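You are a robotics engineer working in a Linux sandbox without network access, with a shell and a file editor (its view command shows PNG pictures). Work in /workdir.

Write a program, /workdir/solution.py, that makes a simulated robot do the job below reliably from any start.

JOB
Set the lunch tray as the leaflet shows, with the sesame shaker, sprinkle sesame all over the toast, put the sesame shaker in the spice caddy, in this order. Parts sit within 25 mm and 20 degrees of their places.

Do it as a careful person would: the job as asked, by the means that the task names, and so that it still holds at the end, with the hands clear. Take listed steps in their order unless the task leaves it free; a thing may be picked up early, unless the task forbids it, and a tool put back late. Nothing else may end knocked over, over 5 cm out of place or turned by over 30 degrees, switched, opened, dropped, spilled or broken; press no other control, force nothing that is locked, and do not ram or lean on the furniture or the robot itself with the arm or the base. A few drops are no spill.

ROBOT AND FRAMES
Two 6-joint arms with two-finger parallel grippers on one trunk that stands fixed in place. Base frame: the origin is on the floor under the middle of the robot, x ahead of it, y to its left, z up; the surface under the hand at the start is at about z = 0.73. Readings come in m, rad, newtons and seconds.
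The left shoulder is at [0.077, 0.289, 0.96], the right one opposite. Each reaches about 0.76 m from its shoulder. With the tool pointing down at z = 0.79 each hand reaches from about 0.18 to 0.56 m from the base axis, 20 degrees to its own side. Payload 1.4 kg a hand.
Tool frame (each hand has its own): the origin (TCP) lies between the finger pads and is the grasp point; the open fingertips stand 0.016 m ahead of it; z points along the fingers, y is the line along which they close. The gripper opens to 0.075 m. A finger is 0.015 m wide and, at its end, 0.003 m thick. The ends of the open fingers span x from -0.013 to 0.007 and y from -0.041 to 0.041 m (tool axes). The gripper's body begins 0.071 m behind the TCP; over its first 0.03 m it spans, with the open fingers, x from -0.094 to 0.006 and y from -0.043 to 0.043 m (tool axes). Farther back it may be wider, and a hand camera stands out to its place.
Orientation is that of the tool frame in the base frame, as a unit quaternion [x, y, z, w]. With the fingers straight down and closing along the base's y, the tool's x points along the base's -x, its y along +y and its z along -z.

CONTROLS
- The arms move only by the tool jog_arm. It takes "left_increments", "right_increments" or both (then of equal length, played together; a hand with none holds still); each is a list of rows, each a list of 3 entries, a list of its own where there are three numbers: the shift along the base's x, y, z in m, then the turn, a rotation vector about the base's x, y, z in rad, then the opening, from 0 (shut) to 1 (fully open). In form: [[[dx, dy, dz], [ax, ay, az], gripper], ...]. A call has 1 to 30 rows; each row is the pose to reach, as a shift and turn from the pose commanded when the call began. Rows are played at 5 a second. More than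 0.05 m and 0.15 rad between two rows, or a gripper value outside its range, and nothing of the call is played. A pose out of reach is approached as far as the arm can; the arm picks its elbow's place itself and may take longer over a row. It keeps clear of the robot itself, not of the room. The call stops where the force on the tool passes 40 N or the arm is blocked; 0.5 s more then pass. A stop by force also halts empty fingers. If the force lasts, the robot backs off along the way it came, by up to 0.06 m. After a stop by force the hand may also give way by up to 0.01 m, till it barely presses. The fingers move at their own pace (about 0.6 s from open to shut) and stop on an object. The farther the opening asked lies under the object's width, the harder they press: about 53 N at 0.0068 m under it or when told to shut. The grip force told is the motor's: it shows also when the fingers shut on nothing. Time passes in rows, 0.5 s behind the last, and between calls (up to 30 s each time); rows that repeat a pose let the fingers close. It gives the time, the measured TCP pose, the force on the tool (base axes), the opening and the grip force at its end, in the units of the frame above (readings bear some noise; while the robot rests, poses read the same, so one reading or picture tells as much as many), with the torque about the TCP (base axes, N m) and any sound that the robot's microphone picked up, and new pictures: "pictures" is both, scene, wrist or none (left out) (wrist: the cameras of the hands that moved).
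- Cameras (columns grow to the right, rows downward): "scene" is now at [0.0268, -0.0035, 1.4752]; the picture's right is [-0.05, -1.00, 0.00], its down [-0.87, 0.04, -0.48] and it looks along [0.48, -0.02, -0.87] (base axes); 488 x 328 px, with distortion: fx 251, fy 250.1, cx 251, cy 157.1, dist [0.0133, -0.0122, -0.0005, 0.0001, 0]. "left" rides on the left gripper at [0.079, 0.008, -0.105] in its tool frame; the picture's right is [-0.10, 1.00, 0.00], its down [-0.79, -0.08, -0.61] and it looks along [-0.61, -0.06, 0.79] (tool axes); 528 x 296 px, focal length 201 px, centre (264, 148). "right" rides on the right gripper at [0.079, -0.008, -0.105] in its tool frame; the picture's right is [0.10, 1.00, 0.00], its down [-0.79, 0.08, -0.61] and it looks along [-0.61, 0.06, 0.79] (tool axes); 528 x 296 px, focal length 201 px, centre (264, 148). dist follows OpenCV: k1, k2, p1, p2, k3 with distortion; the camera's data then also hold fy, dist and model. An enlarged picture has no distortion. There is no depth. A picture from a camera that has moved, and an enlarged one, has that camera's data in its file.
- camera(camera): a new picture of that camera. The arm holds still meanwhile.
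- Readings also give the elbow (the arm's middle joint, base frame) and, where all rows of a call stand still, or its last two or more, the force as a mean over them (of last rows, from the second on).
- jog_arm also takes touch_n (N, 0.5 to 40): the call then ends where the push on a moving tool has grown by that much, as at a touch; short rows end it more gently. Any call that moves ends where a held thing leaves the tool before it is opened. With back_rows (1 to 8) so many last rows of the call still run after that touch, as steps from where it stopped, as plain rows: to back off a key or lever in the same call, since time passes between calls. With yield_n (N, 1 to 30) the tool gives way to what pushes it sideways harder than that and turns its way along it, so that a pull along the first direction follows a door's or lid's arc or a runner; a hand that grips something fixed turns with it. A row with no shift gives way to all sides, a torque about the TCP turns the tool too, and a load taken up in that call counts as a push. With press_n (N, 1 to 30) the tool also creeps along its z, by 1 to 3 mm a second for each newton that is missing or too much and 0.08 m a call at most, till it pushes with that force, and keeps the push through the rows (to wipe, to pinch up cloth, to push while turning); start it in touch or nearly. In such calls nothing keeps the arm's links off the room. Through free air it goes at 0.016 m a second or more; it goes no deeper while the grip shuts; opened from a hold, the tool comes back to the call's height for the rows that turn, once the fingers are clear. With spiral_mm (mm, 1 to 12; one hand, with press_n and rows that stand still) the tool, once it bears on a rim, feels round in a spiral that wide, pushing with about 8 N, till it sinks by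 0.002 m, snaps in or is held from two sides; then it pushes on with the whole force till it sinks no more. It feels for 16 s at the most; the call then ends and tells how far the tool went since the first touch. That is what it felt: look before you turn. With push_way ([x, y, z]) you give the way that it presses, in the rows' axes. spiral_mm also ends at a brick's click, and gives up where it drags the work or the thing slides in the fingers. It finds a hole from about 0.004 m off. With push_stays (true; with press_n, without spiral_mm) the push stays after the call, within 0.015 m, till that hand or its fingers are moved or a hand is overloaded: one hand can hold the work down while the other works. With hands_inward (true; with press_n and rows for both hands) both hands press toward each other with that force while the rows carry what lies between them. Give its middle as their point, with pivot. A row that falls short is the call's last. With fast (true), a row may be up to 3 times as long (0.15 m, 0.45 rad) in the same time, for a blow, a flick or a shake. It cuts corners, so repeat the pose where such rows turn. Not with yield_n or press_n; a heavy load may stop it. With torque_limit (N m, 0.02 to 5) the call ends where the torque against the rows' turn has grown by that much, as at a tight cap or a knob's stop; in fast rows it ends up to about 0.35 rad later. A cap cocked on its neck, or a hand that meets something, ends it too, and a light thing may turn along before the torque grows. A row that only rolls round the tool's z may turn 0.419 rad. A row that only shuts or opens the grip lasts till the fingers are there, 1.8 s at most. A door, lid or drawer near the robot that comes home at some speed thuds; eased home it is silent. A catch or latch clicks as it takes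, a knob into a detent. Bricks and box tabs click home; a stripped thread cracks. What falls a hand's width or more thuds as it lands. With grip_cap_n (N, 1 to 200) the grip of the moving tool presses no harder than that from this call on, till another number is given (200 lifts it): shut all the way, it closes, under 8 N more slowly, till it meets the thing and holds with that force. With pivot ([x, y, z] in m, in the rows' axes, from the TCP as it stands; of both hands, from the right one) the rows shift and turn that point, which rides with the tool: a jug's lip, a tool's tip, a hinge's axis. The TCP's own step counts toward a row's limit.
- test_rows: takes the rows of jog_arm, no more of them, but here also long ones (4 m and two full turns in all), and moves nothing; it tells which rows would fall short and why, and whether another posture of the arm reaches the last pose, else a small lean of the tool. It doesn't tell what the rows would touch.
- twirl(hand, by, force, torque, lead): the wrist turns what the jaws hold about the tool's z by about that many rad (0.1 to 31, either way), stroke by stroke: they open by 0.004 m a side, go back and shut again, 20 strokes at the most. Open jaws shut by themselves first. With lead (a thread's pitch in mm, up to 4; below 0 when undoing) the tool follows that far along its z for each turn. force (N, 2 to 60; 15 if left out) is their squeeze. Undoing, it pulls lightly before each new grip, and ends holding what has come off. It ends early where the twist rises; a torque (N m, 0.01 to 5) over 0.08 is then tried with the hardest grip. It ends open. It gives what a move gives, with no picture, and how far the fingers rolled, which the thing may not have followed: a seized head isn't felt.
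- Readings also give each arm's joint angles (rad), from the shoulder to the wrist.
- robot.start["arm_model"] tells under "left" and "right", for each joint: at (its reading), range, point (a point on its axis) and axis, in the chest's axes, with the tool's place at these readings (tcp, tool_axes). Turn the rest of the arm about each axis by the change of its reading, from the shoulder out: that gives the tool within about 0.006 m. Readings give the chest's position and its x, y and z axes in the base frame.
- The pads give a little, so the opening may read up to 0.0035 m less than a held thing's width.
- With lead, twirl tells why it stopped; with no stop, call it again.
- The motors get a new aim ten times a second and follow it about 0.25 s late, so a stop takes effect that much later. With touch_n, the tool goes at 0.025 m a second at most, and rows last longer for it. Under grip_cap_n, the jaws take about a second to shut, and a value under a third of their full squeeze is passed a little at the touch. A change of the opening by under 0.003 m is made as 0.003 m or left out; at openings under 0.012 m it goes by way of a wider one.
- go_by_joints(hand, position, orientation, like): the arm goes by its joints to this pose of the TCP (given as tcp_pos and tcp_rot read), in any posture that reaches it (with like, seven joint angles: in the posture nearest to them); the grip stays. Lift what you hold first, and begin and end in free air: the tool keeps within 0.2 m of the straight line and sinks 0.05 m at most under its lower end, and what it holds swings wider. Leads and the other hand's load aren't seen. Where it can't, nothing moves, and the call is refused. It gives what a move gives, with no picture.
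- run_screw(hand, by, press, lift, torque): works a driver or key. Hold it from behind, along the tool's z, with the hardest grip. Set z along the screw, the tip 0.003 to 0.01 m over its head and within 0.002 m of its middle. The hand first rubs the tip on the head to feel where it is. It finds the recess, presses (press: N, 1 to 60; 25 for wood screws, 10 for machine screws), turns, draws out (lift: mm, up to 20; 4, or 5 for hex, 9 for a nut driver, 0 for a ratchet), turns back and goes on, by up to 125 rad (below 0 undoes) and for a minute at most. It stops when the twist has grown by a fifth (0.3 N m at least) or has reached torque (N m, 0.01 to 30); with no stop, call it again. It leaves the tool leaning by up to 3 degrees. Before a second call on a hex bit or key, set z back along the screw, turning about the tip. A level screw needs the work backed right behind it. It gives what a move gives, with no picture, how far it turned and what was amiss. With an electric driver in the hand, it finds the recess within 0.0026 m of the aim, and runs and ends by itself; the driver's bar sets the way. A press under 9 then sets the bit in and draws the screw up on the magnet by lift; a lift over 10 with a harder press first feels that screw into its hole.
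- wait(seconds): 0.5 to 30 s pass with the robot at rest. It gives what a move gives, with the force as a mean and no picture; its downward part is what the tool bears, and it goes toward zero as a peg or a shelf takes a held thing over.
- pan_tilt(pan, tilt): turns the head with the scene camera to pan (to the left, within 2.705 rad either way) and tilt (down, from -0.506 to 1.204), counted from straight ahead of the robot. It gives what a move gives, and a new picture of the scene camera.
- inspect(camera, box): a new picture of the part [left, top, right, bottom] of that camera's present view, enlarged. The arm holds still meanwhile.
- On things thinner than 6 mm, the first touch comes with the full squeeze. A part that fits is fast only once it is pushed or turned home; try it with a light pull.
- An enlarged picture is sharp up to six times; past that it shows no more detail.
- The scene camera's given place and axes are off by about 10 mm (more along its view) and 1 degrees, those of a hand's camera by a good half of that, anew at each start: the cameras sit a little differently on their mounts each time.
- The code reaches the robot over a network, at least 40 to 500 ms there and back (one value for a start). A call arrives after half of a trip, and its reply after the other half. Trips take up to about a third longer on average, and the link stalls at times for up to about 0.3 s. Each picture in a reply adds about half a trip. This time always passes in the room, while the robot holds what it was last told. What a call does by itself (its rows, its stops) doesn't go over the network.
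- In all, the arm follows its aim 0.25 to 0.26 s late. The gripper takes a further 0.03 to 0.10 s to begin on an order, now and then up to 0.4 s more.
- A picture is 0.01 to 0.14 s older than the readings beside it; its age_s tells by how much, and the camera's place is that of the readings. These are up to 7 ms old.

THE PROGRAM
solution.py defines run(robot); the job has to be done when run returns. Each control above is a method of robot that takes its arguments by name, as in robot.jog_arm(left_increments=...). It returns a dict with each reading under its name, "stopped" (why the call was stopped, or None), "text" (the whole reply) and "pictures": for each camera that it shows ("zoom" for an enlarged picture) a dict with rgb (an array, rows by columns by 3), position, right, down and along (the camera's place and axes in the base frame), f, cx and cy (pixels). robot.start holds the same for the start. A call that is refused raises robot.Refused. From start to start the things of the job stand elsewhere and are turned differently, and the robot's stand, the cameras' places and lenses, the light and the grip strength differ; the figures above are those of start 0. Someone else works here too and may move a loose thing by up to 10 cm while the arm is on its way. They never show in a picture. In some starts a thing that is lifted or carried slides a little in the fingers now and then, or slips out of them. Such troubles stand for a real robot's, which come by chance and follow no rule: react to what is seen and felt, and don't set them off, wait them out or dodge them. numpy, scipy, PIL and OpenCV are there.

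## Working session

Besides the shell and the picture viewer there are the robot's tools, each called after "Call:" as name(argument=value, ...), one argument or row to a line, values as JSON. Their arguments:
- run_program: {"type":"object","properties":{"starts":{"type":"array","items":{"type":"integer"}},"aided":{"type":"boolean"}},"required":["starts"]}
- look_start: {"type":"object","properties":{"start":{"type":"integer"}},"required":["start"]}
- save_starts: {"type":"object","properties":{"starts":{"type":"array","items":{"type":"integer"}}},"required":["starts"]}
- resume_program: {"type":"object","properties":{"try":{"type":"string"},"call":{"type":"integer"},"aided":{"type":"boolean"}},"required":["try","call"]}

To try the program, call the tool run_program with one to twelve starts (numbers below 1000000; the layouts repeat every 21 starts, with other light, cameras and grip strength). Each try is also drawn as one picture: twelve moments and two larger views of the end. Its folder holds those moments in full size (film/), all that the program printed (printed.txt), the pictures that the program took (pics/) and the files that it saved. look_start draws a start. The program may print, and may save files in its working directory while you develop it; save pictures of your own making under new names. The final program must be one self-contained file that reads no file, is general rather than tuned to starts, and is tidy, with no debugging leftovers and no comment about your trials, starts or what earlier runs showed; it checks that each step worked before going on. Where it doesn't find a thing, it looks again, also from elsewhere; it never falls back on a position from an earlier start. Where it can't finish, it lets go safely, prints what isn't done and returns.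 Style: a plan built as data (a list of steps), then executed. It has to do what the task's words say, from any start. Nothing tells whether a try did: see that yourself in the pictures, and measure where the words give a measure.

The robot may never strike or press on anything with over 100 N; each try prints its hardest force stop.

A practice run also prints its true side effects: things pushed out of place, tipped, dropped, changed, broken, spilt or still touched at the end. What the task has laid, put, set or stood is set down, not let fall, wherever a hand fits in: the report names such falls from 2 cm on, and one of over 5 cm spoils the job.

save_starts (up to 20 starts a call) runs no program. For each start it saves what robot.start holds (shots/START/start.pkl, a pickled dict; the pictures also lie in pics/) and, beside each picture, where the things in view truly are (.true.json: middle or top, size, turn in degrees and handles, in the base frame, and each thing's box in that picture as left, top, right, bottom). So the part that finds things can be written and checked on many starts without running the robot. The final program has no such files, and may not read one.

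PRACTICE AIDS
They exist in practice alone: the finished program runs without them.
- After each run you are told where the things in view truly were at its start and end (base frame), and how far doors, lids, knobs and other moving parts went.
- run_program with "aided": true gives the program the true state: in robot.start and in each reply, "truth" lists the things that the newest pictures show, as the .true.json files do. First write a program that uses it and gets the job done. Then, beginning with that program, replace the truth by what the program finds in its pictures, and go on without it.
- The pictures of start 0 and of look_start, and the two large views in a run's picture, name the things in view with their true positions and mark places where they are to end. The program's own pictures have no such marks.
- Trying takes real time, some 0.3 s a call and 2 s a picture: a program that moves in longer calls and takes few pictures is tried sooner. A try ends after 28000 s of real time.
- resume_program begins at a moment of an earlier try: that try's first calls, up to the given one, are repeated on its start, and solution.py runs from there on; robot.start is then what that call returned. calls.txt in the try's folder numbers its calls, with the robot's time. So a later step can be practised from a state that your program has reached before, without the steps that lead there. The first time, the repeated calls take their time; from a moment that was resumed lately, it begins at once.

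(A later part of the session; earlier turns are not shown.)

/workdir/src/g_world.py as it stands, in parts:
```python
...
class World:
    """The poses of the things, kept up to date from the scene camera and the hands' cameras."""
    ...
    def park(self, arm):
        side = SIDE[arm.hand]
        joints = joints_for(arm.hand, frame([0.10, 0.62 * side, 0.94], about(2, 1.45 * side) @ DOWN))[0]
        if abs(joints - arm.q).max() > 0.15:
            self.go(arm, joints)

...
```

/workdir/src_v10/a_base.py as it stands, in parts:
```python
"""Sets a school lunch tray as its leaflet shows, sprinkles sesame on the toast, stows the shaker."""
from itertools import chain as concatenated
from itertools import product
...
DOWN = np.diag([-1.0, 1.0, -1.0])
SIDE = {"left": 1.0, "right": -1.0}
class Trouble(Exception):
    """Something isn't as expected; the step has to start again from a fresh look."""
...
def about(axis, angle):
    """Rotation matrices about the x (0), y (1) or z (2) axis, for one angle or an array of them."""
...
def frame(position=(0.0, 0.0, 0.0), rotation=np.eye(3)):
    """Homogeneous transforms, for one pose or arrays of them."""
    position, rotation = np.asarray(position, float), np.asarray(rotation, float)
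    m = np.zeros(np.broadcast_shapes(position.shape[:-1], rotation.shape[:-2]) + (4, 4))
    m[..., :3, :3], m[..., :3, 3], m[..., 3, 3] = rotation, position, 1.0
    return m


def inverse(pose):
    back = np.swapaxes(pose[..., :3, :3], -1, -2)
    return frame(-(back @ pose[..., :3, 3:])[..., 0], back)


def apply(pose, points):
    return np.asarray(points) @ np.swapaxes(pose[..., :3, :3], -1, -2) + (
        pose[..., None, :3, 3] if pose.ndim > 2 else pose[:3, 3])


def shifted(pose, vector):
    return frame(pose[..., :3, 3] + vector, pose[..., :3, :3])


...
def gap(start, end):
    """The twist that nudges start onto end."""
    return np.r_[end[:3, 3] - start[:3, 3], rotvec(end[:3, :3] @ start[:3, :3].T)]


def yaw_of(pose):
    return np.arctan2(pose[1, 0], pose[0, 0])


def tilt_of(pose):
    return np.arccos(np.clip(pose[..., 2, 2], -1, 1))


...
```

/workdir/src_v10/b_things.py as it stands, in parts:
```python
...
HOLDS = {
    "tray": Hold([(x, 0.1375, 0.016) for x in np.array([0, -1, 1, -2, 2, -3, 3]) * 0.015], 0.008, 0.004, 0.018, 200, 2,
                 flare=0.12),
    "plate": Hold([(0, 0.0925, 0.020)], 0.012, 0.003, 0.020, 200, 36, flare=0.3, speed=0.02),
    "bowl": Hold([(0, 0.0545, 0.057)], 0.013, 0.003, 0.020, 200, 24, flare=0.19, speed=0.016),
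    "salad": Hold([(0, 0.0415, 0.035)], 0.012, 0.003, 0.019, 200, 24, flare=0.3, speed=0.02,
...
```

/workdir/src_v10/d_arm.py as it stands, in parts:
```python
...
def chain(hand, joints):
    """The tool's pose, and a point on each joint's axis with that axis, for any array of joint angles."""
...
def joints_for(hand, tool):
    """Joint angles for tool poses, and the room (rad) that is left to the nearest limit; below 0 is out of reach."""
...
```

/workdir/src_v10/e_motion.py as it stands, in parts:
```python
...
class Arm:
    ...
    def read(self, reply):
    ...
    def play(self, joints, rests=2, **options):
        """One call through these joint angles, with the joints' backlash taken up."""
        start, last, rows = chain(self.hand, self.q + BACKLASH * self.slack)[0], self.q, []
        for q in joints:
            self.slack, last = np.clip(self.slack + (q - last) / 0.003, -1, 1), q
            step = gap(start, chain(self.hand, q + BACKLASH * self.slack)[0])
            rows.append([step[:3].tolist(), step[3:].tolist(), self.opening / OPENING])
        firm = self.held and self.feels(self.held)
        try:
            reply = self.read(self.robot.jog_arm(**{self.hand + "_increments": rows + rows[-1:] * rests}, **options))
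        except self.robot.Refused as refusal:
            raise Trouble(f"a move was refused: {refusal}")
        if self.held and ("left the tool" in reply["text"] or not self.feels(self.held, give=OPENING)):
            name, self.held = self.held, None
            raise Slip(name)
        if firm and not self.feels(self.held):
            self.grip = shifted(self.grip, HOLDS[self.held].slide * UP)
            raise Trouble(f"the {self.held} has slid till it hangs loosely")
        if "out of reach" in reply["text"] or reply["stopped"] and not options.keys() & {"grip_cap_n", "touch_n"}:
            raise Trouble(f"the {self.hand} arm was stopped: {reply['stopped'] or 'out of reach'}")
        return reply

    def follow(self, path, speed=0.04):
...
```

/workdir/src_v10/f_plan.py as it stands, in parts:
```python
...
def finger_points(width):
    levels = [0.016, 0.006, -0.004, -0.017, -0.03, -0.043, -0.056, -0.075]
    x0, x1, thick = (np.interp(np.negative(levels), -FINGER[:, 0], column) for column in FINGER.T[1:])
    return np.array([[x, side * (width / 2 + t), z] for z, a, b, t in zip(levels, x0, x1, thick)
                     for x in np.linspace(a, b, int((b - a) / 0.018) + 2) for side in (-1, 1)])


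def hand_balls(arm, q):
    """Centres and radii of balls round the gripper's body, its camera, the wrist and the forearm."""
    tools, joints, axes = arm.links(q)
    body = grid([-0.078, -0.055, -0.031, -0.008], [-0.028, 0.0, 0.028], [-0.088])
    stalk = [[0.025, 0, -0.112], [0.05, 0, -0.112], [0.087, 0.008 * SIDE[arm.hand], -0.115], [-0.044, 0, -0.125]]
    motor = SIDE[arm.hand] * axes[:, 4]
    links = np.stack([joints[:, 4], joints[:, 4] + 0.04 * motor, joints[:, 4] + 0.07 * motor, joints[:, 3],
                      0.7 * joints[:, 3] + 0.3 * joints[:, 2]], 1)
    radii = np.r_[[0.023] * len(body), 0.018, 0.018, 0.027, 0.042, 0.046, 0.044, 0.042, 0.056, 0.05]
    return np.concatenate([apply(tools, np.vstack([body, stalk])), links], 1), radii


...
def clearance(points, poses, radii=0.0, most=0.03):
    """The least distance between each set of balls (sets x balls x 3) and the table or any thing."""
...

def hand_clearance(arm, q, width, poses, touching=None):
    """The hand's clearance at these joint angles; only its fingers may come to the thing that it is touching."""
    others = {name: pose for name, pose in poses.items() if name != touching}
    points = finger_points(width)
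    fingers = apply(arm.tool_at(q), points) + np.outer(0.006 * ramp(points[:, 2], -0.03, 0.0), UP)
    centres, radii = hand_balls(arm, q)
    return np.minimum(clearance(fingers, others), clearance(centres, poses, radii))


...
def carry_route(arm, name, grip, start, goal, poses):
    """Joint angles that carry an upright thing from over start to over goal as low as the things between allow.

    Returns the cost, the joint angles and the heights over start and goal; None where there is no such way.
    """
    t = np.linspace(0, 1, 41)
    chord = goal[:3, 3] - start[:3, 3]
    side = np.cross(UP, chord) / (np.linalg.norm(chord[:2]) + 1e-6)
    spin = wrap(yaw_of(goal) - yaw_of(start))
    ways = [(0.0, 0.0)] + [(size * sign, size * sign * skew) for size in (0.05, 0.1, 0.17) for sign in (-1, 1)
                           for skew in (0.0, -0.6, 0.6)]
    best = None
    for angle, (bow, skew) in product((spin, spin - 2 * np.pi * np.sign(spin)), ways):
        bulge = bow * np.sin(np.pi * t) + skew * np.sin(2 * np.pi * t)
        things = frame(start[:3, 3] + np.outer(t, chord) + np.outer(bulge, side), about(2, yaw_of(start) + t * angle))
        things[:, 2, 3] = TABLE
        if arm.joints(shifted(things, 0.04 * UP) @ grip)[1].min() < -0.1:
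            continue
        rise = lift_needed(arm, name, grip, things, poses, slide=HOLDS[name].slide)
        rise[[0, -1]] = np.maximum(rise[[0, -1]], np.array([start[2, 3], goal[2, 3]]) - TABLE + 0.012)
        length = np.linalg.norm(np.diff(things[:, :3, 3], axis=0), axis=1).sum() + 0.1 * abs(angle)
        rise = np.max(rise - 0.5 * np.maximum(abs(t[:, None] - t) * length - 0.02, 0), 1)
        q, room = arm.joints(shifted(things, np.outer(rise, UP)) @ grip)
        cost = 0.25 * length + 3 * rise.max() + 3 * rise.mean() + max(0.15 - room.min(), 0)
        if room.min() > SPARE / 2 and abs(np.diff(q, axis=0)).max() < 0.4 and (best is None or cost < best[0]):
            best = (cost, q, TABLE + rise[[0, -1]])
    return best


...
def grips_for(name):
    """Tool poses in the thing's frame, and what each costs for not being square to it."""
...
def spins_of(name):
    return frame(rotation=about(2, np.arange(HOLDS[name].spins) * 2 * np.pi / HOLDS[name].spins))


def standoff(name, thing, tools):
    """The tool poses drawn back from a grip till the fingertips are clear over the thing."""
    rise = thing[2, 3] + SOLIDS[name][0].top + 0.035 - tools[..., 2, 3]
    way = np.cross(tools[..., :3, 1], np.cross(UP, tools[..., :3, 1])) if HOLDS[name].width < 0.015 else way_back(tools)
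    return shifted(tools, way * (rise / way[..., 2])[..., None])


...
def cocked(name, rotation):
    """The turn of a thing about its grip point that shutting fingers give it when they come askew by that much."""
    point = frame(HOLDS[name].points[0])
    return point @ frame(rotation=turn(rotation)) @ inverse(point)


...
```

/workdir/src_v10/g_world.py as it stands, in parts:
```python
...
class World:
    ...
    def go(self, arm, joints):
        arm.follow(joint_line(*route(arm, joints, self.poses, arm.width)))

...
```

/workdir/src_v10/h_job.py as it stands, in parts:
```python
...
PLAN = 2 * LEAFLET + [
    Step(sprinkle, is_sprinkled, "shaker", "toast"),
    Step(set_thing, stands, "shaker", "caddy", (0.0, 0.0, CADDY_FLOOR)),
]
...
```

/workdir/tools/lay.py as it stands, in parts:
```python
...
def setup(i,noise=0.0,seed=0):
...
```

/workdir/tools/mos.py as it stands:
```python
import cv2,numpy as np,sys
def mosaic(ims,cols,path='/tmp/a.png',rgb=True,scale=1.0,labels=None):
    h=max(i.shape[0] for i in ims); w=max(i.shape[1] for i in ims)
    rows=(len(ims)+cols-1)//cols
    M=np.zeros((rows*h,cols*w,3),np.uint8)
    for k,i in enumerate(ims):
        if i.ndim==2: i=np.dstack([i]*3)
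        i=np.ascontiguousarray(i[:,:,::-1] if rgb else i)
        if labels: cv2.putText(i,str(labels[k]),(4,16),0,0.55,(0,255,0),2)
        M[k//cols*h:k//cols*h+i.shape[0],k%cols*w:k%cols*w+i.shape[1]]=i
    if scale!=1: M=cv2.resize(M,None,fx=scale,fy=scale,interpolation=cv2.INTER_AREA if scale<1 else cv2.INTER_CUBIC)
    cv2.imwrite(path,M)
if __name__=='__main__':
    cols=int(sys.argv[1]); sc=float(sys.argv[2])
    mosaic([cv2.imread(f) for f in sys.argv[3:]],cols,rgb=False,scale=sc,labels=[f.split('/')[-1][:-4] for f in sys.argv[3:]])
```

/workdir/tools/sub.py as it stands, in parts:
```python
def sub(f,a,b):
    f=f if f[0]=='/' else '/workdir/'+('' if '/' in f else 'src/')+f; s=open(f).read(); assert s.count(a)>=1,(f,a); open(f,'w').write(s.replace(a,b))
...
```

```bash
cd /workdir; sed -n 121,126p runs/060_start152/log.txt | cut -c1-260;  sed -n 135,186p runs/060_start152/log.txt | cut -c1-260; ls runs/060_start152/v3*; python3 tools/mos.py 2 0.55 runs/060_start152/v333.jpg runs/060_start152/v362.jpg runs/060_start152/v402.jpg
```

```text
[311] TAKE tray left tilt 14 at [-19.3 138.4  23.4] cock [0.0, 0.0, 0.0] cost 1.4 cpu 24
[314] look l tray d [ 0  2 -1  6  3  0] tra 0.77/35 pla 1.00/52 bow 0.60/35 mil 0.79/14 jel 0.88/48 sal 0.71/35 | tray pos [293.7  50.6 730. ] tilt 0.0 TRUE [0.289, 0.044, 0.738] z0 0.73 tilt 0 yaw -89.0
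[317]   reach err [-3.2  1.9 -0.7  9.2  9.4 -3.5] F [-1.7 -0.2 -0.7]
[318] look l tray d [ 0  0 -1 -3  5 -4] tra 0.83/42 pla 1.00/45 bow 0.27/15 mil 0.33/6 jel 0.68/84 sal 0.80/25 | tray pos [293.   50.6 730. ] tilt 0.0 TRUE [0.289, 0.044, 0.738] z0 0.73 tilt 0 yaw -89.0
[322]   reach err [-3.1  2.7 -0.   8.   8.5 -0.2] F [-0.1 -1.   1.2]
[323]   fingers 0.000 width 0.0044 grip 58.8 F [ 0.3 -0.6  3.1]
[325]   reach err [  3.5  -1.4  -0.5  -4.8 -17.4   2.2] F [-4.2 -1.   3.5]
[325]   let go tray [462.5  74.  754.1] F [-4.2 -1.   3.5]
[326]   ! jog_arm None left hand out of reach, approached as far as the arm can: row 1 (row 1: the arm can't take that pose from this posture; short by 0.0 m and 0.052 rad)
[326] TROUBLE the left arm was stopped: out of reach
[327]   ! jog_arm None left hand out of reach, approached as far as the arm can: row 7 (row 7: joint 4 at its end (1 is at the shoulder); short by 0.004 m and 0.0 rad)
[327] TROUBLE the left arm was stopped: out of reach
[329] look r None d [ 1  0  0  0 -2 -1] mil 0.00/13 spo 1.00/48 tra 0.00/5 | 
[331] scan missing {'tray'} tra0.19
[334] look l None d [ 2 -1  1 -2 -5 -3] jel 0.00/5 sha 0.88/16 cad 1.00/19 tra 0.00/9 | 
[336] scan missing {'tray'} tra0.21
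[339] look r None d [ 0  0  0  2 -1  0] mil 0.11/9 jel 0.00/6 man 0.00/10 spo 0.95/39 sha 1.00/16 tra 0.00/21 | 
[342] scan missing {'tray'} tra0.25
[345] look l None d [ 1  0  1 -1 -2  1] mil 0.38/16 spo 1.00/31 sha 1.00/16 | 
[348] scan missing {'tray'} tra0.21
[350] look r None d [0 0 0 0 0 0]  | 
[352] scan missing {'tray'} tra0.15
[354] look l None d [ 0  0  0  1 -1  0] sha 1.00/6 | 
[356] scan missing {'tray'} tra0.15
[356] TROUBLE the tray isn't found
[362] sticks_out True
[362] scan missing  tra0.60 lea1.00 pla0.95 toa0.64 bow0.75 mil0.84 jel0.93 man0.98 sal0.95 spo1.00 sha0.75 cad0.63
[362] TAKE spoon right tilt 25 at [-10.6  -1.7  17.8] cock [0.0, 0.0, 0.0] cost 2.7 cpu 32
[365] look r spoon d [ 0 -1  0 -3 -2  1] tra 0.23/35 bow 0.48/23 spo 1.00/55 | spoon pos [ 480.2 -309.2  742. ] tilt 0.0 TRUE [0.47, -0.318, 0.746] z0 0.742 tilt 0 yaw -97.0
[367] look r spoon d [0 0 0 1 0 0] spo 0.99/88 | spoon pos [ 480.8 -311.7  742. ] tilt 0.0 TRUE [0.47, -0.318, 0.746] z0 0.742 tilt 0 yaw -97.0
[373]   reach err [-2.1 -1.   0.9 -3.4 11.8 -0.2] F [-0.6 -0.5 -1.4]
[374]   MOVED school spoon [ 470. -318.  746.] -> [ 476. -318.  748.] tilt 1 yaw -97.0 -97.0
[374]   fingers 0.000 width 0.0126 grip 20.2 F [0.7 1.  0. ]
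[377]   reach err [  3.2   0.7  -0.9   4.  -15.7  -0.7] F [1.2 0.1 0.8]
[378] look r None d [0 0 0 0 0 0] spo 0.95/58 | spoon pos [ 482.8 -309.7  762.2] tilt 1.4 TRUE [0.472, -0.319, 0.766] z0 0.761 tilt 0 yaw -97.0
[381]   reach err [-2.1 -0.   1.4 -3.  12.6  0.9] F [ 0.6  0.5 -2. ]
[382] look r None d [0 0 0 0 0 0] spo 0.95/59 | spoon pos [ 483.1 -311.4  758.3] tilt 0.9 TRUE [0.472, -0.32, 0.761] z0 0.755 tilt 2 yaw -97.0
[384]   travel heights [ 41.  101.4] cost 0.60
[385] look r tray d [ 0 -1  0 -2 -2 -2] tra 0.30/33 pla 0.92/13 bow 0.75/36 mil 0.91/45 jel 0.79/39 man 1.00/12 sal 0.74/46 spo 0.84/57 | spoon pos [230.2 -36.2 832.4] tilt 1.6 TRUE [0.225, -0.043, 0.835] z0 0.827 tilt 6 yaw -90.0
[388]   reach err [-0.4 -2.7 -0.6 -9.1 -1.2 -5.5] F [-0.6 -0.8 -0.4]
[389] look r tray d [ 0  0  0  0 -1  0] tra 0.25/28 pla 0.88/16 bow 0.77/39 mil 0.92/62 jel 0.84/37 man 1.00/13 sal 0.74/46 spo 0.82/57 | spoon pos [227.7 -33.  833. ] tilt 0.6 TRUE [0.222, -0.039, 0.835] z0 0.825 tilt 7 yaw -89.0
[391] look r tray d [ 1  0  0 -2  0  3] tra 0.81/21 pla 0.77/35 bow 0.54/48 mil 1.00/5 jel 0.77/44 man 1.00/10 sal 0.92/38 spo 0.95/58 | spoon pos [228.4 -35.2 754.1] tilt 1.8 TRUE [0.222, -0.042, 0.756] z0 0.745 tilt 8 yaw -90.0
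[393]   let go spoon [221.9 -26.1 754.4] F [-0.1 -0.4  4.7]
[394]   fingers 0.024 width 0.0233 grip 0.0 F [ 1.6 -0.2  6. ]
[395]   ! jog_arm None right hand out of reach, approached as far as the arm can: row 3 (row 3: the arm would meet the robot's body; short by 0.006 m and 0.0 rad)
[395] TROUBLE the right arm was stopped: out of reach
[396]   ! jog_arm None right hand out of reach, approached as far as the arm can: row 4 (row 4: the arm would meet the robot's body; short by 0.014 m and 0.0 rad)
[396] TROUBLE the right arm was stopped: out of reach
[397]   ! jog_arm None right hand out of reach, approached as far as the arm can: row 1 (row 1: the arm would meet the robot's body; short by 0.007 m and 0.017 rad)
[397] TROUBLE the right arm was stopped: out of reach
[398]   ! jog_arm None right hand out of reach, approached as far as the arm can: row 1 (row 1: the arm would meet the robot's body; short by 0.006 m and 0.017 rad)
[398] TROUBLE the right arm was stopped: out of reach
[399]   ! jog_arm None right hand out of reach, approached as far as the arm can: row 1 (row 1: the arm would meet the robot's body; short by 0.007 m and 0.017 rad)
[399] TROUBLE the right arm was stopped: out of reach
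[400]   ! jog_arm None right hand out of reach, approached as far as the arm can: row 1 (row 1: the arm would meet the robot's body; short by 0.005 m and 0.017 rad)
[400] TROUBLE the right arm was stopped: out of reach
[401]   ! jog_arm None right hand out of reach, approached as far as the arm can: row 1 (row 1: the arm would meet the robot's body; short by 0.008 m and 0.017 rad)
[401] TROUBLE the right arm was stopped: out of reach
runs/060_start152/v311.jpg
runs/060_start152/v314.jpg
runs/060_start152/v318.jpg
runs/060_start152/v329.jpg
runs/060_start152/v331.jpg
runs/060_start152/v334.jpg
runs/060_start152/v336.jpg
runs/060_start152/v339.jpg
runs/060_start152/v342.jpg
runs/060_start152/v345.jpg
runs/060_start152/v348.jpg
runs/060_start152/v350.jpg
runs/060_start152/v352.jpg
runs/060_start152/v354.jpg
runs/060_start152/v356.jpg
runs/060_start152/v362.jpg
runs/060_start152/v365.jpg
runs/060_start152/v367.jpg
runs/060_start152/v378.jpg
runs/060_start152/v382.jpg
runs/060_start152/v385.jpg
runs/060_start152/v389.jpg
runs/060_start152/v391.jpg[ WARN:0@0.018] global loadsave.cpp:275 findDecoder imread_('runs/060_start152/v333.jpg'): can't open/read file: check file path/integrity
[ WARN:0@0.024] global loadsave.cpp:275 findDecoder imread_('runs/060_start152/v402.jpg'): can't open/read file: check file path/integrity
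Traceback (most recent call last):
  File "/workdir/tools/mos.py", line 15, in <module>
    mosaic([cv2.imread(f) for f in sys.argv[3:]],cols,rgb=False,scale=sc,labels=[f.split('/')[-1][:-4] for f in sys.argv[3:]])
    ~~~~~~^^^^^^^^^^^^^^^^^^^^^^^^^^^^^^^^^^^^^^^^^^^^^^^^^^^^^^^^^^^^^^^^^^^^^^^^^^^^^^^^^^^^^^^^^^^^^^^^^^^^^^^^^^^^^^^^^^^^
  File "/workdir/tools/mos.py", line 3, in mosaic
    h=max(i.shape[0] for i in ims); w=max(i.shape[1] for i in ims)
  File "/workdir/tools/mos.py", line 3, in <genexpr>
    h=max(i.shape[0] for i in ims); w=max(i.shape[1] for i in ims)
          ^^^^^^^
AttributeError: 'NoneType' object has no attribute 'shape'
```

```bash
cd /workdir; grep -h -o -E "out of reach.*" runs/0[45]*/log.txt runs/060*/log.txt | sed -E 's/[0-9]+\.[0-9]+/N/g; s/[0-9]+/K/g' | sort | uniq -c | sort -rn | head -20; grep -l "out of reach" runs/0[456]*/log.txt | while read f; do echo $f $(grep -c "out of reach, " $f) $(grep -m1 -o -E "\[[0-9]+\]|\(row.*" <(grep -m1 "out of reach, " $f)); done; cat dev/t_sp.py | head -30; cat tools/build.sh
```

```text
    103 out of reach
     53 out of reach, approached as far as the arm can: row K (row K: the arm would meet the robot's body; short by N m and N rad)
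     36 out of reach, approached as far as the arm can: row K (row K: joint K at its end (K is at the shoulder); short by N m and N rad)
      4 out of reach, approached as far as the arm can: row K (row K: the arm would meet the other arm; short by N m and N rad)
      3 out of reach, approached as far as the arm can: row K (row K: the arm can't take that pose from this posture; short by N m and N rad)
      1 out of reach, approached as far as the arm can: row K (row K: the arm can't take that pose from this posture; short by N m and N rad) | stops so far: K, the hardest at K N
runs/040_start1/log.txt 1 [720] (row 1: the arm can't take that pose from this posture; short by 0.0 m and 0.052 rad)
runs/040_start2/log.txt 3 [451] (row 8: the arm would meet the other arm; short by 0.02 m and 0.017 rad)
runs/045_start5/log.txt 5 [517] (row 1: joint 6 at its end (1 is at the shoulder); short by 0.013 m and 0.017 rad)
runs/045_start7/log.txt 6 [357] (row 1: joint 6 at its end (1 is at the shoulder); short by 0.013 m and 0.017 rad)
runs/048_start16/log.txt 24 [12] (row 18: joint 4 at its end (1 is at the shoulder); short by 0.017 m and 0.0 rad)
runs/049_start11/log.txt 1 [395] (row 1: the arm can't take that pose from this posture; short by 0.0 m and 0.07 rad) | stops so far: 6, the hardest at 44 N
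runs/052_start1/log.txt 0
runs/052_start12/log.txt 0
runs/052_start144/log.txt 0
runs/052_start3/log.txt 0
runs/052_start6/log.txt 0
runs/053_start5/log.txt 2 [80] (row 14: the arm would meet the robot's body; short by 0.012 m and 0.0 rad)
runs/055_start67/log.txt 0
runs/059_start13/log.txt 1 [241] (row 14: the arm would meet the robot's body; short by 0.02 m and 0.052 rad)
runs/060_start152/log.txt 54 [326] (row 1: the arm can't take that pose from this posture; short by 0.0 m and 0.052 rad)

PLAN = [LEAFLET[0], *PLAN[-2:]]
MOST_DOSES=9; TRIES=5
_play0=Arm.play
def _play(arm,joints,rests=2,**o):
    r=_play0(arm,joints,rests,**o)
    if o.get('fast') and STATE['n']-STATE.get('told',0)>12:
        STATE['told']=STATE['n']; arm.robot.camera(camera=arm.hand)
        log('    shake model %.1f true %s'%(np.degrees(tilt_of(arm.tool@inverse(arm.grip))),STATE['truth'][NAMES['shaker']]['tilt']))
    return r
Arm.play=_play
#!/bin/bash
# usage: build.sh [extra dev file ...]  -> solution.py
cd /workdir; cat src/*.py "$@" > solution.py; python3 -m py_compile solution.py && wc -l solution.py
```

```bash
cd /workdir; cat > dev/t_body.py <<'E'

import pickle,re
def run(robot):
    w=World(robot); out=[]; rng=np.random.default_rng(int(abs(robot.start['left_tcp_pos'][0])*1e5))
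    for arm in w.arms: w.park(arm)
    for arm in w.arms:
        s=SIDE[arm.hand]
        w.go(arm,joints_for(arm.hand,frame([0.36,0.15*s,0.90],DOWN))[0]); start=chain(arm.hand,arm.q)[0]; n=0
        while n<110:
            R=about(2,rng.uniform(-np.pi,np.pi))@about(1,rng.uniform(0,0.9))@about(2,rng.uniform(-np.pi,np.pi))@DOWN
            y,z=rng.uniform(-0.1,0.45)*s,rng.uniform(0.75,0.84); xs=np.linspace(0.36,0.10,27)
            P=frame(np.c_[xs,np.full(27,y),np.full(27,z)],R); q,room=joints_for(arm.hand,P)
            if room.min()<0.03 or abs(q[0]-arm.q).max()>1.9: continue
            n+=1; rows=[]
            for p in P:
                g=gap(start,p); rows.append([g[:3].tolist(),g[3:].tolist(),0.3])
            try: t=robot.test_rows(**{arm.hand+'_increments':rows})['text']
            except robot.Refused as e: t='REFUSED '+str(e)
            out.append((arm.hand,P,t))
        w.park(arm)
    pickle.dump(out,open('body.pkl','wb')); print(out[0][2][:600])
E
tools/build.sh dev/t_body.py
```

```text
2211 solution.py
```

Call:
run_program(
  starts=[5,13],
  aided=true,
)

```text
start 5: the program ran to its end; ended at 79 s after 227 calls; force stops 0; side effects: none; picture: runs/061_start5/film.png
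truly, at the start (base frame, m): lunch tray middle [0.289, 0.044, 0.738], turned -89.0 degrees; toast plate middle [0.257, 0.406, 0.74], turned -82.0 degrees; goulash bowl middle [0.229, -0.494, 0.758], turned 50.0 degrees; sprout salad dish middle [0.348, -0.239, 0.747], turned -93.0 degrees; small milk pack middle [0.34, -0.366, 0.766], turned -95.0 degrees; mandarin middle [0.237, -0.237, 0.75], turned 108.0 degrees; grape jelly cup middle [0.607, -0.288, 0.747], turned -149.0 degrees; school spoon middle [0.47, -0.318, 0.746], turned -97.0 degrees; drinking straw middle [0.5, -0.074, 0.797], turned -80.0 degrees; sesame shaker middle [0.518, 0.268, 0.773], turned -99.0 degrees; honey toast middle [0.257, 0.405, 0.743]; caddy top [0.448, 0.423, 0.735], turned -123.0 degrees; spoon rest middle [0.471, -0.311, 0.736], turned -97.0 degrees; straw holder middle [0.499, -0.074, 0.747], turned -80.0 degrees
truly, at the end (base frame, m): lunch tray middle [0.289, 0.044, 0.738], turned -89.0 degrees; toast plate middle [0.257, 0.406, 0.74], turned -82.0 degrees; goulash bowl middle [0.229, -0.494, 0.758], turned 50.0 degrees; sprout salad dish middle [0.348, -0.239, 0.747], turned -93.0 degrees; small milk pack middle [0.34, -0.366, 0.766], turned -95.0 degrees; mandarin middle [0.237, -0.237, 0.75], turned 108.0 degrees; grape jelly cup middle [0.607, -0.288, 0.747], turned -149.0 degrees; school spoon middle [0.47, -0.318, 0.746], turned -97.0 degrees; drinking straw middle [0.5, -0.074, 0.797], turned -80.0 degrees; sesame shaker middle [0.518, 0.268, 0.773], turned -99.0 degrees; honey toast middle [0.257, 0.405, 0.743]; caddy top [0.448, 0.423, 0.735], turned -123.0 degrees
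left hand would fall short: row 15, 16, 17, 18, 19, 20, 21, 22, 23, 24, 25, 26, 27 (row 15: the arm would meet the robot's body; short by 0.01 m and 0.0 rad; no clear posture reaches the last pose from here)

start 13: the program ran to its end; ended at 89 s after 227 calls; force stops 0; side effects: none; picture: runs/061_start13/film.png
truly, at the start (base frame, m): lunch tray middle [0.414, -0.006, 0.738], turned -83.0 degrees; toast plate middle [0.292, 0.313, 0.74], turned -90.0 degrees; goulash bowl middle [0.281, -0.298, 0.758], turned -85.0 degrees; sprout salad dish middle [0.415, -0.265, 0.747], turned -90.0 degrees; small milk pack middle [0.311, -0.498, 0.766], turned 139.0 degrees; mandarin middle [0.213, -0.501, 0.75], turned -58.0 degrees; grape jelly cup middle [0.675, -0.297, 0.747], turned 125.0 degrees; school spoon middle [0.439, -0.431, 0.746], turned -83.0 degrees; drinking straw middle [0.534, -0.264, 0.797], turned -61.0 degrees; sesame shaker middle [0.573, 0.237, 0.773], turned -110.0 degrees; honey toast middle [0.292, 0.313, 0.743]; caddy top [0.528, 0.344, 0.735], turned -94.0 degrees; straw holder middle [0.534, -0.264, 0.747], turned -61.0 degrees; spoon rest middle [0.438, -0.423, 0.736], turned -83.0 degrees
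truly, at the end (base frame, m): lunch tray middle [0.414, -0.006, 0.738], turned -83.0 degrees; toast plate middle [0.292, 0.313, 0.74], turned -90.0 degrees; goulash bowl middle [0.281, -0.298, 0.758], turned -85.0 degrees; sprout salad dish middle [0.415, -0.265, 0.747], turned -90.0 degrees; small milk pack middle [0.311, -0.498, 0.766], turned 139.0 degrees; mandarin middle [0.213, -0.501, 0.75], turned -58.0 degrees; grape jelly cup middle [0.675, -0.297, 0.747], turned 125.0 degrees; school spoon middle [0.439, -0.431, 0.746], turned -83.0 degrees; drinking straw middle [0.534, -0.264, 0.797], turned -61.0 degrees; sesame shaker middle [0.573, 0.237, 0.773], turned -110.0 degrees; honey toast middle [0.292, 0.313, 0.743]; caddy top [0.528, 0.344, 0.735], turned -94.0 degrees
left hand would fall short: row 7, 8, 9, 10, 11, 12, 13, 14, 15, 16, 17, 18, 19, 20, 21, 22, 23, 24, 25, 26, 27 (row 7: the arm would meet the robot's body; short by 0.011 m and 0.0 rad; no clear posture reaches the last pose from here)
```

```bash
cd /workdir; cat > /tmp/b1.py <<'E'
exec(open('/workdir/tools/dv.py').read())
import re
class A:
    def __init__(s,h): s.hand=h
    def links(s,q): return chain(s.hand,q)
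rows=[]
for f in glob.glob('runs/061_start*/body.pkl'):
    for h,P,t in pickle.load(open(f,'rb')):
        m=re.search(r"\(row (\d+): (.*?); short by ([\d.]+) m",t)
        if not m or 'body' not in m[2] or int(m[1])==1: continue
        p=shifted(P[int(m[1])-1],[float(m[3]),0,0]); q=joints_for(h,p)[0]
        c,r=hand_balls(A(h),q[None]); c=c[0]
        fp=apply(p,finger_points(0.0225)); c=np.vstack([c,fp]); r=np.r_[r,np.zeros(len(fp))]
        d=np.max([c[:,0]-0.16,abs(c[:,1])-0.44,c[:,2]-0.86],0)-r
        rows.append((h,p,q,d.min(),d.argmin(),c[d.argmin()]))
print(len(rows)); D=np.array([r[3] for r in rows])*1000; K=np.array([r[4] for r in rows]); K=np.minimum(K,21)
print(np.percentile(D,[0,5,25,50,75,95,100]).round(1))
for k in np.unique(K): print(k,(K==k).sum(),np.percentile(D[K==k],[0,25,50,75,100]).round(1))
pickle.dump(rows,open('/tmp/body.pkl','wb'))
E
python3 /tmp/b1.py
```

```text
440
[-23.  -15.8  -2.1   9.2  16.3  22.9  45.4]
0 25 [-2.1 11.6 14.3 16.8 22.2]
1 5 [ 3.4  3.7  7.5  8.9 21.9]
2 4 [ 5.7  8.4 12.8 17.8 21.9]
3 35 [-15.2   3.4  12.2  16.6  45.4]
7 1 [-9.5 -9.5 -9.5 -9.5 -9.5]
8 21 [-7.4  8.2 10.8 13.6 23.4]
9 3 [12.4 14.4 16.5 19.1 21.7]
10 4 [-0.1  4.5  8.6 12.8 17.6]
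11 33 [-14.3   5.1  11.9  17.4  42.7]
12 2 [-9. -8. -7. -6. -5.]
13 4 [-11.3  -1.9   1.5   4.6  12.6]
14 104 [-20.2 -11.3  -5.6   2.8  21.1]
15 14 [-17.4 -13.2  -3.6   2.    5.3]
16 7 [-20.8 -14.8  -8.1  -1.9   6.6]
17 1 [-23. -23. -23. -23. -23.]
21 177 [-17.8   7.3  14.1  19.5  31.9]
```

```bash
cd /workdir; cat > /tmp/b2.py <<'E'
exec(open('/workdir/tools/dv.py').read())
rows=pickle.load(open('/tmp/body.pkl','rb'))
P=np.array([r[1] for r in rows]); S=np.array([SIDE[r[0]] for r in rows])
def dist(x,detail=False):
    top,ymax=x[:2]; b=x[2:].reshape(-1,4)
    loc=b[None,:,:3]*np.c_[np.ones(len(S)),S,np.ones(len(S))][:,None]
    c=np.einsum('nij,nkj->nki',P[:,:3,:3],loc)+P[:,None,:3,3]
    e=np.stack([c[...,0]-0.16,abs(c[...,1])-ymax,c[...,2]-top],-1)
    d=np.linalg.norm(np.maximum(e,0),axis=-1)+np.minimum(e.max(-1),0)-b[:,3]
    return d if detail else d.min(1)
rng=np.random.default_rng(0)
base=np.array([[0,0,-0.01,0.03],[-0.04,0,-0.06,0.05],[0.07,0.0,-0.11,0.03],[-0.044,0,-0.15,0.05],[-0.07,0,-0.09,0.04],[0,0,-0.06,0.04],[0,0.02,-0.09,0.03],[0,-0.02,-0.09,0.03]])
for K in (3,4,5,6,8):
    best=None
    for t in range(12):
        x0=np.r_[0.86,0.44,(base[:K]+rng.normal(size=(K,4))*0.012).ravel()]
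        r=least_squares(lambda x:np.r_[dist(x),0.02*(x-np.r_[0.86,0.44,base[:K].ravel()])],x0,loss='soft_l1',f_scale=0.002,max_nfev=80)
        if best is None or r.cost<best.cost: best=r
    d=dist(best.x,True); print(K,np.percentile(d.min(1)*1000,[0,5,25,50,75,95,100]).round(1),best.x[:2]); print(np.c_[best.x[2:].reshape(-1,4)*1000,np.bincount(d.argmin(1),minlength=K)].round())
E
python3 /tmp/b2.py
```

```text
3 [-32.7 -13.8  -4.3  -0.    4.3  14.5  39.9] [0.849 0.41 ]
[[  -8.  -38.  -21.   25.  105.]
 [ -46.    5.  -60.   76.  283.]
 [  81.    3. -116.   24.   52.]]
4 [-32.7 -13.   -3.7  -0.1   4.2  12.9  37.4] [0.849 0.41 ]
[[  -9.  -37.  -22.   26.  109.]
 [ -46.    5.  -58.   76.  274.]
 [  82.    4. -116.   23.   51.]
 [ -44.   12. -167.   49.    6.]]
5 [-33.3  -8.3  -3.   -0.1   3.4  11.5  44.1] [0.853 0.428]
[[ -12.   39.  -34.   29.  139.]
 [  -7.  -42.  -28.   23.  153.]
 [  82.    4. -118.   22.   54.]
 [ -41.    9. -171.   43.    5.]
 [ -63.    0.  -69.   67.   89.]]
6 [-33.1  -7.4  -2.7  -0.1   2.7  12.   44.6] [0.855 0.426]
[[ -12.   38.  -36.   29.  141.]
 [ -64.   26.  -74.   48.   25.]
 [  83.    4. -119.   21.   55.]
 [ -41.   11. -170.   45.    7.]
 [ -79.  -40.  -62.   27.   57.]
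 [  -8.  -43.  -30.   24.  155.]]
8 [-30.9  -6.1  -1.7  -0.1   1.6   6.6  44. ] [0.859 0.43 ]
[[  -3.   38.  -10.   17.   83.]
 [ -79.  -41.  -62.   26.   58.]
 [  85.    4. -121.   19.   51.]
 [ -42.   11. -176.   42.    7.]
 [ -68.   21.  -73.   49.   25.]
 [  -1.  -41.   -7.   13.   81.]
 [ -11.   45.  -55.   25.   62.]
 [  -2.  -49.  -56.   18.   73.]]
```

```bash
cd /workdir; sed -i 's/finger_points(0.0225)/finger_points(0.075)/' /tmp/b1.py; python3 /tmp/b1.py; python3 - <<'E'
import pickle,numpy as np
rows=pickle.load(open('/tmp/body.pkl','rb')); np.set_printoptions(precision=3,suppress=True,linewidth=170)
for r in sorted(rows,key=lambda r:-r[3])[:8]+sorted(rows,key=lambda r:r[3])[:5]: print(r[0],r[1][:3,3],'room %.0f'%(r[3]*1000),r[4],r[5])
E
```

```text
440
[-29.8 -16.   -4.5  -0.2   1.8   4.7  45.4]
3 8 [-15.2  -9.    3.2  11.   45.4]
7 1 [-9.5 -9.5 -9.5 -9.5 -9.5]
8 1 [-7.4 -7.4 -7.4 -7.4 -7.4]
11 8 [-14.3  -6.1  -2.4   6.4  42.7]
12 1 [-5. -5. -5. -5. -5.]
14 76 [-20.2 -14.9  -7.9  -4.7  17.8]
15 7 [-17.4 -15.9 -13.7 -11.3  -5. ]
16 4 [-20.8 -18.2 -14.8 -11.2  -8.1]
17 1 [-23. -23. -23. -23. -23.]
21 333 [-29.8  -1.6   0.6   2.1  24.6]
right [ 0.218 -0.352  0.833] room 45 3 [ 0.228 -0.327  0.922]
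left [0.219 0.343 0.833] room 43 11 [0.226 0.367 0.922]
left [0.209 0.303 0.838] room 25 11 [0.208 0.372 0.9  ]
right [ 0.208 -0.309  0.833] room 25 66 [ 0.185 -0.258  0.88 ]
right [ 0.217 -0.399  0.839] room 24 53 [ 0.184 -0.437  0.876]
left [0.201 0.262 0.823] room 20 23 [0.18  0.224 0.813]
right [ 0.208 -0.305  0.795] room 18 14 [ 0.114 -0.296  0.905]
left [0.218 0.302 0.809] room 18 93 [0.178 0.219 0.85 ]
right [ 0.171 -0.242  0.755] room -30 80 [ 0.13  -0.171  0.778]
right [ 0.289 -0.021  0.815] room -23 17 [0.181 0.114 0.877]
right [ 0.161 -0.175  0.777] room -23 23 [ 0.137 -0.207  0.758]
right [ 0.323 -0.003  0.771] room -21 16 [ 0.185 -0.008  0.875]
left [0.267 0.352 0.786] room -20 14 [0.167 0.445 0.833]
```

```bash
cd /workdir; cat > /tmp/e2.py <<'E'
exec(open('/workdir/tools/sub.py').read())
sub('a_base.py','from itertools import chain as concatenated','import re\nfrom itertools import chain as concatenated')
sub('e_motion.py','''        if "out of reach" in reply["text"] or reply["stopped"] and not options.keys() & {"grip_cap_n", "touch_n"}:
            raise Trouble(f"the {self.hand} arm was stopped: {reply['stopped'] or 'out of reach'}")
        return reply
''','''        if reply["stopped"] and not options.keys() & {"grip_cap_n", "touch_n"}:
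            raise Trouble(f"the {self.hand} arm was stopped: {reply['stopped']}")
        if "out of reach" in reply["text"] and not reply["stopped"]:
            rest = self.rest_of(np.array(joints), reply["text"])
            return self.play(rest, rests, **options) if len(rest) else reply
        return reply

    def rest_of(self, joints, text):
        """What is left of a call that ended at a row a little out of reach, moved off the robot's body if need be."""
        short = re.search(r"row (\\d+): (.*); short by ([\\d.]+) m and ([\\d.]+) rad", text)
        if not short or "other arm" in short[2] or float(short[3]) > 0.03 or float(short[4]) > 0.12:
            raise Trouble(f"the {self.hand} arm can't reach a pose")
        rest = joints[int(short[1]):]
        if "body" in short[2] and len(rest):
            away = (float(short[3]) + 0.003) * np.array([1.0, 0.0, 0.5])
            rest = joints_for(self.hand, shifted(chain(self.hand, rest)[0], away))[0]
        return rest
''')
sub('f_plan.py','''def hand_balls(arm, q):
    """Centres and radii of balls round the gripper's body, its camera, the wrist and the forearm."""
    tools, joints, axes = arm.links(q)
''','''def hand_balls(arm, q, as_read=False):
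    """Centres and radii of balls round the gripper's body, its camera, the wrist and the forearm."""
    tools, joints, axes = chain(arm.hand, q) if as_read else arm.links(q)
''')
sub('f_plan.py','''def hand_clearance(arm, q, width, poses, touching=None):''','''def body_clearance(arm, q, width):
    """The hand's clearance from the robot's body by the readings, which are what the robot goes by."""
    def distance(points):
        return np.max([points[..., 0] - 0.162, abs(points[..., 1]) - 0.44, points[..., 2] - 0.862], 0)

    centres, radii = hand_balls(arm, q, as_read=True)
    fingers = apply(chain(arm.hand, q)[0], finger_points(width))
    return np.minimum(distance(fingers).min(-1), (distance(centres) - radii).min(-1) + 0.005)


def hand_clearance(arm, q, width, poses, touching=None):''')
sub('f_plan.py','''    return np.minimum(clearance(fingers, others), clearance(centres, poses, radii))''','''    return np.min([clearance(fingers, others), clearance(centres, poses, radii), body_clearance(arm, q, width)], 0)''')
sub('f_plan.py','''        cost = 0.25 * length + 3 * rise.max() + 3 * rise.mean() + max(0.15 - room.min(), 0)
''','''        cost = 0.25 * length + 3 * rise.max() + 3 * rise.mean() + max(0.15 - room.min(), 0)
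        cost -= 50 * min(body_clearance(arm, q, HOLDS[name].width).min(), 0)
''')
E
python3 /tmp/e2.py; grep -n -E 'TAKE|TROUBLE|MOVED|!|RELAY|IN THE' runs/060_start158/log.txt | cut -c1-200 | head -24; for r in 053_start11 052_start11 049_start11; do grep -h -E 'TAKE milk|RELAY' runs/$r/log.txt | head -4; done; cat /tmp/l2.py
```

```text
11:[29] TAKE plate left tilt 17 at [-17.3  92.1  23.8] cock [0.0, 0.0, 0.0] cost 0.6 cpu 5
23:[61] TAKE bowl right tilt 11 at [-53.4  13.3  59.9] cock [0.0, 0.0, 0.0] cost 0.2 cpu 7
27:[71]   MOVED goulash bowl [ 310. -241.  758.] -> [ 314. -238.  760.] tilt 3 yaw -109.0 -103.0
38:[98] TAKE salad right tilt 17 at [-30.9 -29.5  38.8] cock [0.0, 0.0, 0.0] cost 0.2 cpu 9
50:[130] RELAY None
51:[130] IN THE WAY None
52:[130] TROUBLE no grip for the milk
54:[136] RELAY None
55:[136] IN THE WAY None
56:[136] TROUBLE no grip for the milk
58:[142] RELAY None
59:[142] IN THE WAY None
60:[142] TROUBLE no grip for the milk
62:[148] RELAY None
63:[148] IN THE WAY None
64:[148] TROUBLE no grip for the milk
66:[154] RELAY None
67:[154] IN THE WAY None
68:[154] TROUBLE no grip for the milk
70:[160] RELAY None
71:[160] IN THE WAY None
72:[160] TROUBLE no grip for the milk
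74:[166] RELAY None
75:[166] IN THE WAY None
[134] TAKE milk right tilt 52 at [ 0.   2.2 50.4] cock [0.0, 0.0, 0.0] cost 2.8 cpu 11
[315] RELAY [ 340. -200.  730.]
[166] RELAY None
[172] RELAY None
[178] RELAY None
[184] RELAY None
exec(open('/workdir/tools/lay.py').read())
for i in map(int,sys.argv[1:]):
    P,arms=setup(i,1.0,i); s=''
    for st in PLAN[:7]+PLAN[8:9]:
        goal=P[st.anchor]@frame(st.place)
        c=choose_grip(arms,st.thing,P[st.thing],goal,P,sight_cost if st.thing=='straw' else None)
        s+=' %s %s'%(st.thing[:3],'%.1f'%c.cost if c else 'NO')
        if st.thing=='plate':
            s+=' (x %.3f rise %.0f)'%(P['plate'][0,3]-0.094,1000*thing_rise('plate',P['plate'][None],without(P,'plate'))[0])
            P['toast']=goal@frame(rotation=about(2,0.4))
        P[st.thing]=goal
    print(i,s,flush=True)grep: runs/052_start11/log.txt: No such file or directory
```

```bash
cd /workdir; cat > /tmp/m1.py <<'E'
exec(open('/workdir/tools/lay.py').read())
P,arms=setup(11,0.0,0); arm=arms[1]; m=P['milk']; print(m[:3,3],np.degrees(yaw_of(m)))
for s in PLAN[:3]: P[s.thing]=P['tray']@frame(s.place)
P['toast']=P['plate']
print({k:v[:2,3].round(2).tolist() for k,v in P.items() if np.linalg.norm(v[:2,3]-m[:2,3])<0.25})
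TILTS=np.radians([41,47,52,56,60,64,68,72,-41,-47,-52,-56,-60,-64,-68,-72])
for pt in [(0,0,0.05),(0,0,0.058),(0.007,0,0.058),(-0.007,0,0.058)]:
    HOLDS['milk']=HOLDS['milk']._replace(points=[pt]); grips,_=grips_for('milk'); spins=spins_of('milk'); out=[]
    for askew in [(0,0,0),(0,0,0.22),(0,0,-0.22)]:
        cock=spins@cocked('milk',askew)@inverse(spins); tools=(m@(cock@spins)[:,None]@grips).reshape(-1,4,4)
        (q,r),(q2,r2)=arm.joints(tools),arm.joints(standoff('milk',m,tools)); f=np.minimum(*[hand_clearance(arm,j,0.075,P,'milk') for j in (q,q2)])
        for k in np.flatnonzero((np.minimum(r,r2)>-0.05)&(f>-0.004)): out.append((np.minimum(r,r2)[k],r[k],r2[k],f[k]*1000,180-np.degrees(tilt_of(tools[k])),askew[2],*q[k]))
    print(pt); print(np.array(sorted(out)[::-1][:5]).round(2))
E
python3 /tmp/m1.py; python3 - <<'E'
import pickle
d=pickle.load(open('/workdir/runs/060_start158/s130.pkl','rb')); print(d['poses']['milk'].round(3), d['poses']['robot'].round(3), d['truth']['small milk pack'])
E
```

```text
[ 0.736 -0.316  0.73 ] 174.0
{'milk': [0.74, -0.32], 'spoon': [0.59, -0.31], 'straw': [0.57, -0.17], 'rest': [0.59, -0.31], 'holder': [0.57, -0.17]}
(0, 0, 0.05)
[[ 0.23  0.23  0.61  5.68 52.    0.   -0.01  1.26  0.85  0.1   1.65  0.06]
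 [ 0.23  0.23  0.61  5.68 52.    0.   -0.01  1.26  0.85  0.1   1.65  0.06]
 [ 0.22  0.22  0.6   5.68 52.    0.22 -0.05  1.27  0.84  0.11  1.44 -0.1 ]
 [ 0.22  0.22  0.6   5.68 52.    0.22 -0.05  1.27  0.84  0.11  1.44 -0.1 ]
 [ 0.16  0.16  0.51  3.82 52.   -0.22  0.03  1.31  0.76  0.18  1.85  0.22]]
(0, 0, 0.058)
[[ 0.36  0.36  0.73  3.46 56.    0.   -0.01  1.2   1.   -0.05  1.65  0.05]
 [ 0.36  0.36  0.73  3.46 56.    0.   -0.01  1.2   1.   -0.05  1.65  0.05]
 [ 0.35  0.35  0.72  3.46 56.    0.22 -0.05  1.21  0.99 -0.04  1.43 -0.09]
 [ 0.35  0.35  0.72  3.46 56.    0.22 -0.05  1.21  0.99 -0.04  1.43 -0.09]
 [ 0.29  0.29  0.63  3.46 56.   -0.22  0.04  1.24  0.92  0.02  1.87  0.21]]
(0.007, 0, 0.058)
[[ 0.44  0.44  0.8   3.46 56.    0.   -0.01  1.17  1.07 -0.09  1.65  0.06]
 [ 0.43  0.43  0.79  3.46 56.    0.22 -0.05  1.17  1.06 -0.08  1.43 -0.09]
 [ 0.36  0.36  0.7   2.99 56.   -0.22  0.04  1.2   1.   -0.02  1.87  0.21]
 [ 0.3   0.3   0.63 13.68 52.    0.   -0.01  1.21  0.94  0.08  1.65  0.06]
 [ 0.29  0.29  0.61 13.68 52.    0.22 -0.05  1.21  0.93  0.09  1.44 -0.1 ]]
(-0.007, 0, 0.058)
[[ 0.44  0.44  0.8   3.46 56.    0.   -0.01  1.17  1.07 -0.09  1.65  0.06]
 [ 0.43  0.43  0.79  3.46 56.    0.22 -0.05  1.17  1.06 -0.08  1.43 -0.09]
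 [ 0.36  0.36  0.7   2.99 56.   -0.22  0.04  1.2   1.   -0.02  1.87  0.21]
 [ 0.3   0.3   0.63 13.68 52.    0.   -0.01  1.21  0.94  0.08  1.65  0.06]
 [ 0.29  0.29  0.61 13.68 52.    0.22 -0.05  1.21  0.93  0.09  1.44 -0.1 ]]
[[ 0.108 -0.994  0.     0.754]
 [ 0.994  0.108  0.    -0.322]
 [-0.     0.     1.     0.73 ]
 [ 0.     0.     0.     1.   ]] [[ 1.    -0.001 -0.     0.003]
 [ 0.001  1.    -0.002 -0.002]
 [ 0.     0.002  1.     0.732]
 [ 0.     0.     0.     1.   ]] {'name': 'small milk pack', 'centre': [0.736, -0.316, 0.766], 'size': [0.054, 0.054, 0.072], 'yaw': 174.0, 'tilt': 0, 'foot_top_z': [0.73, 0.802]}
```

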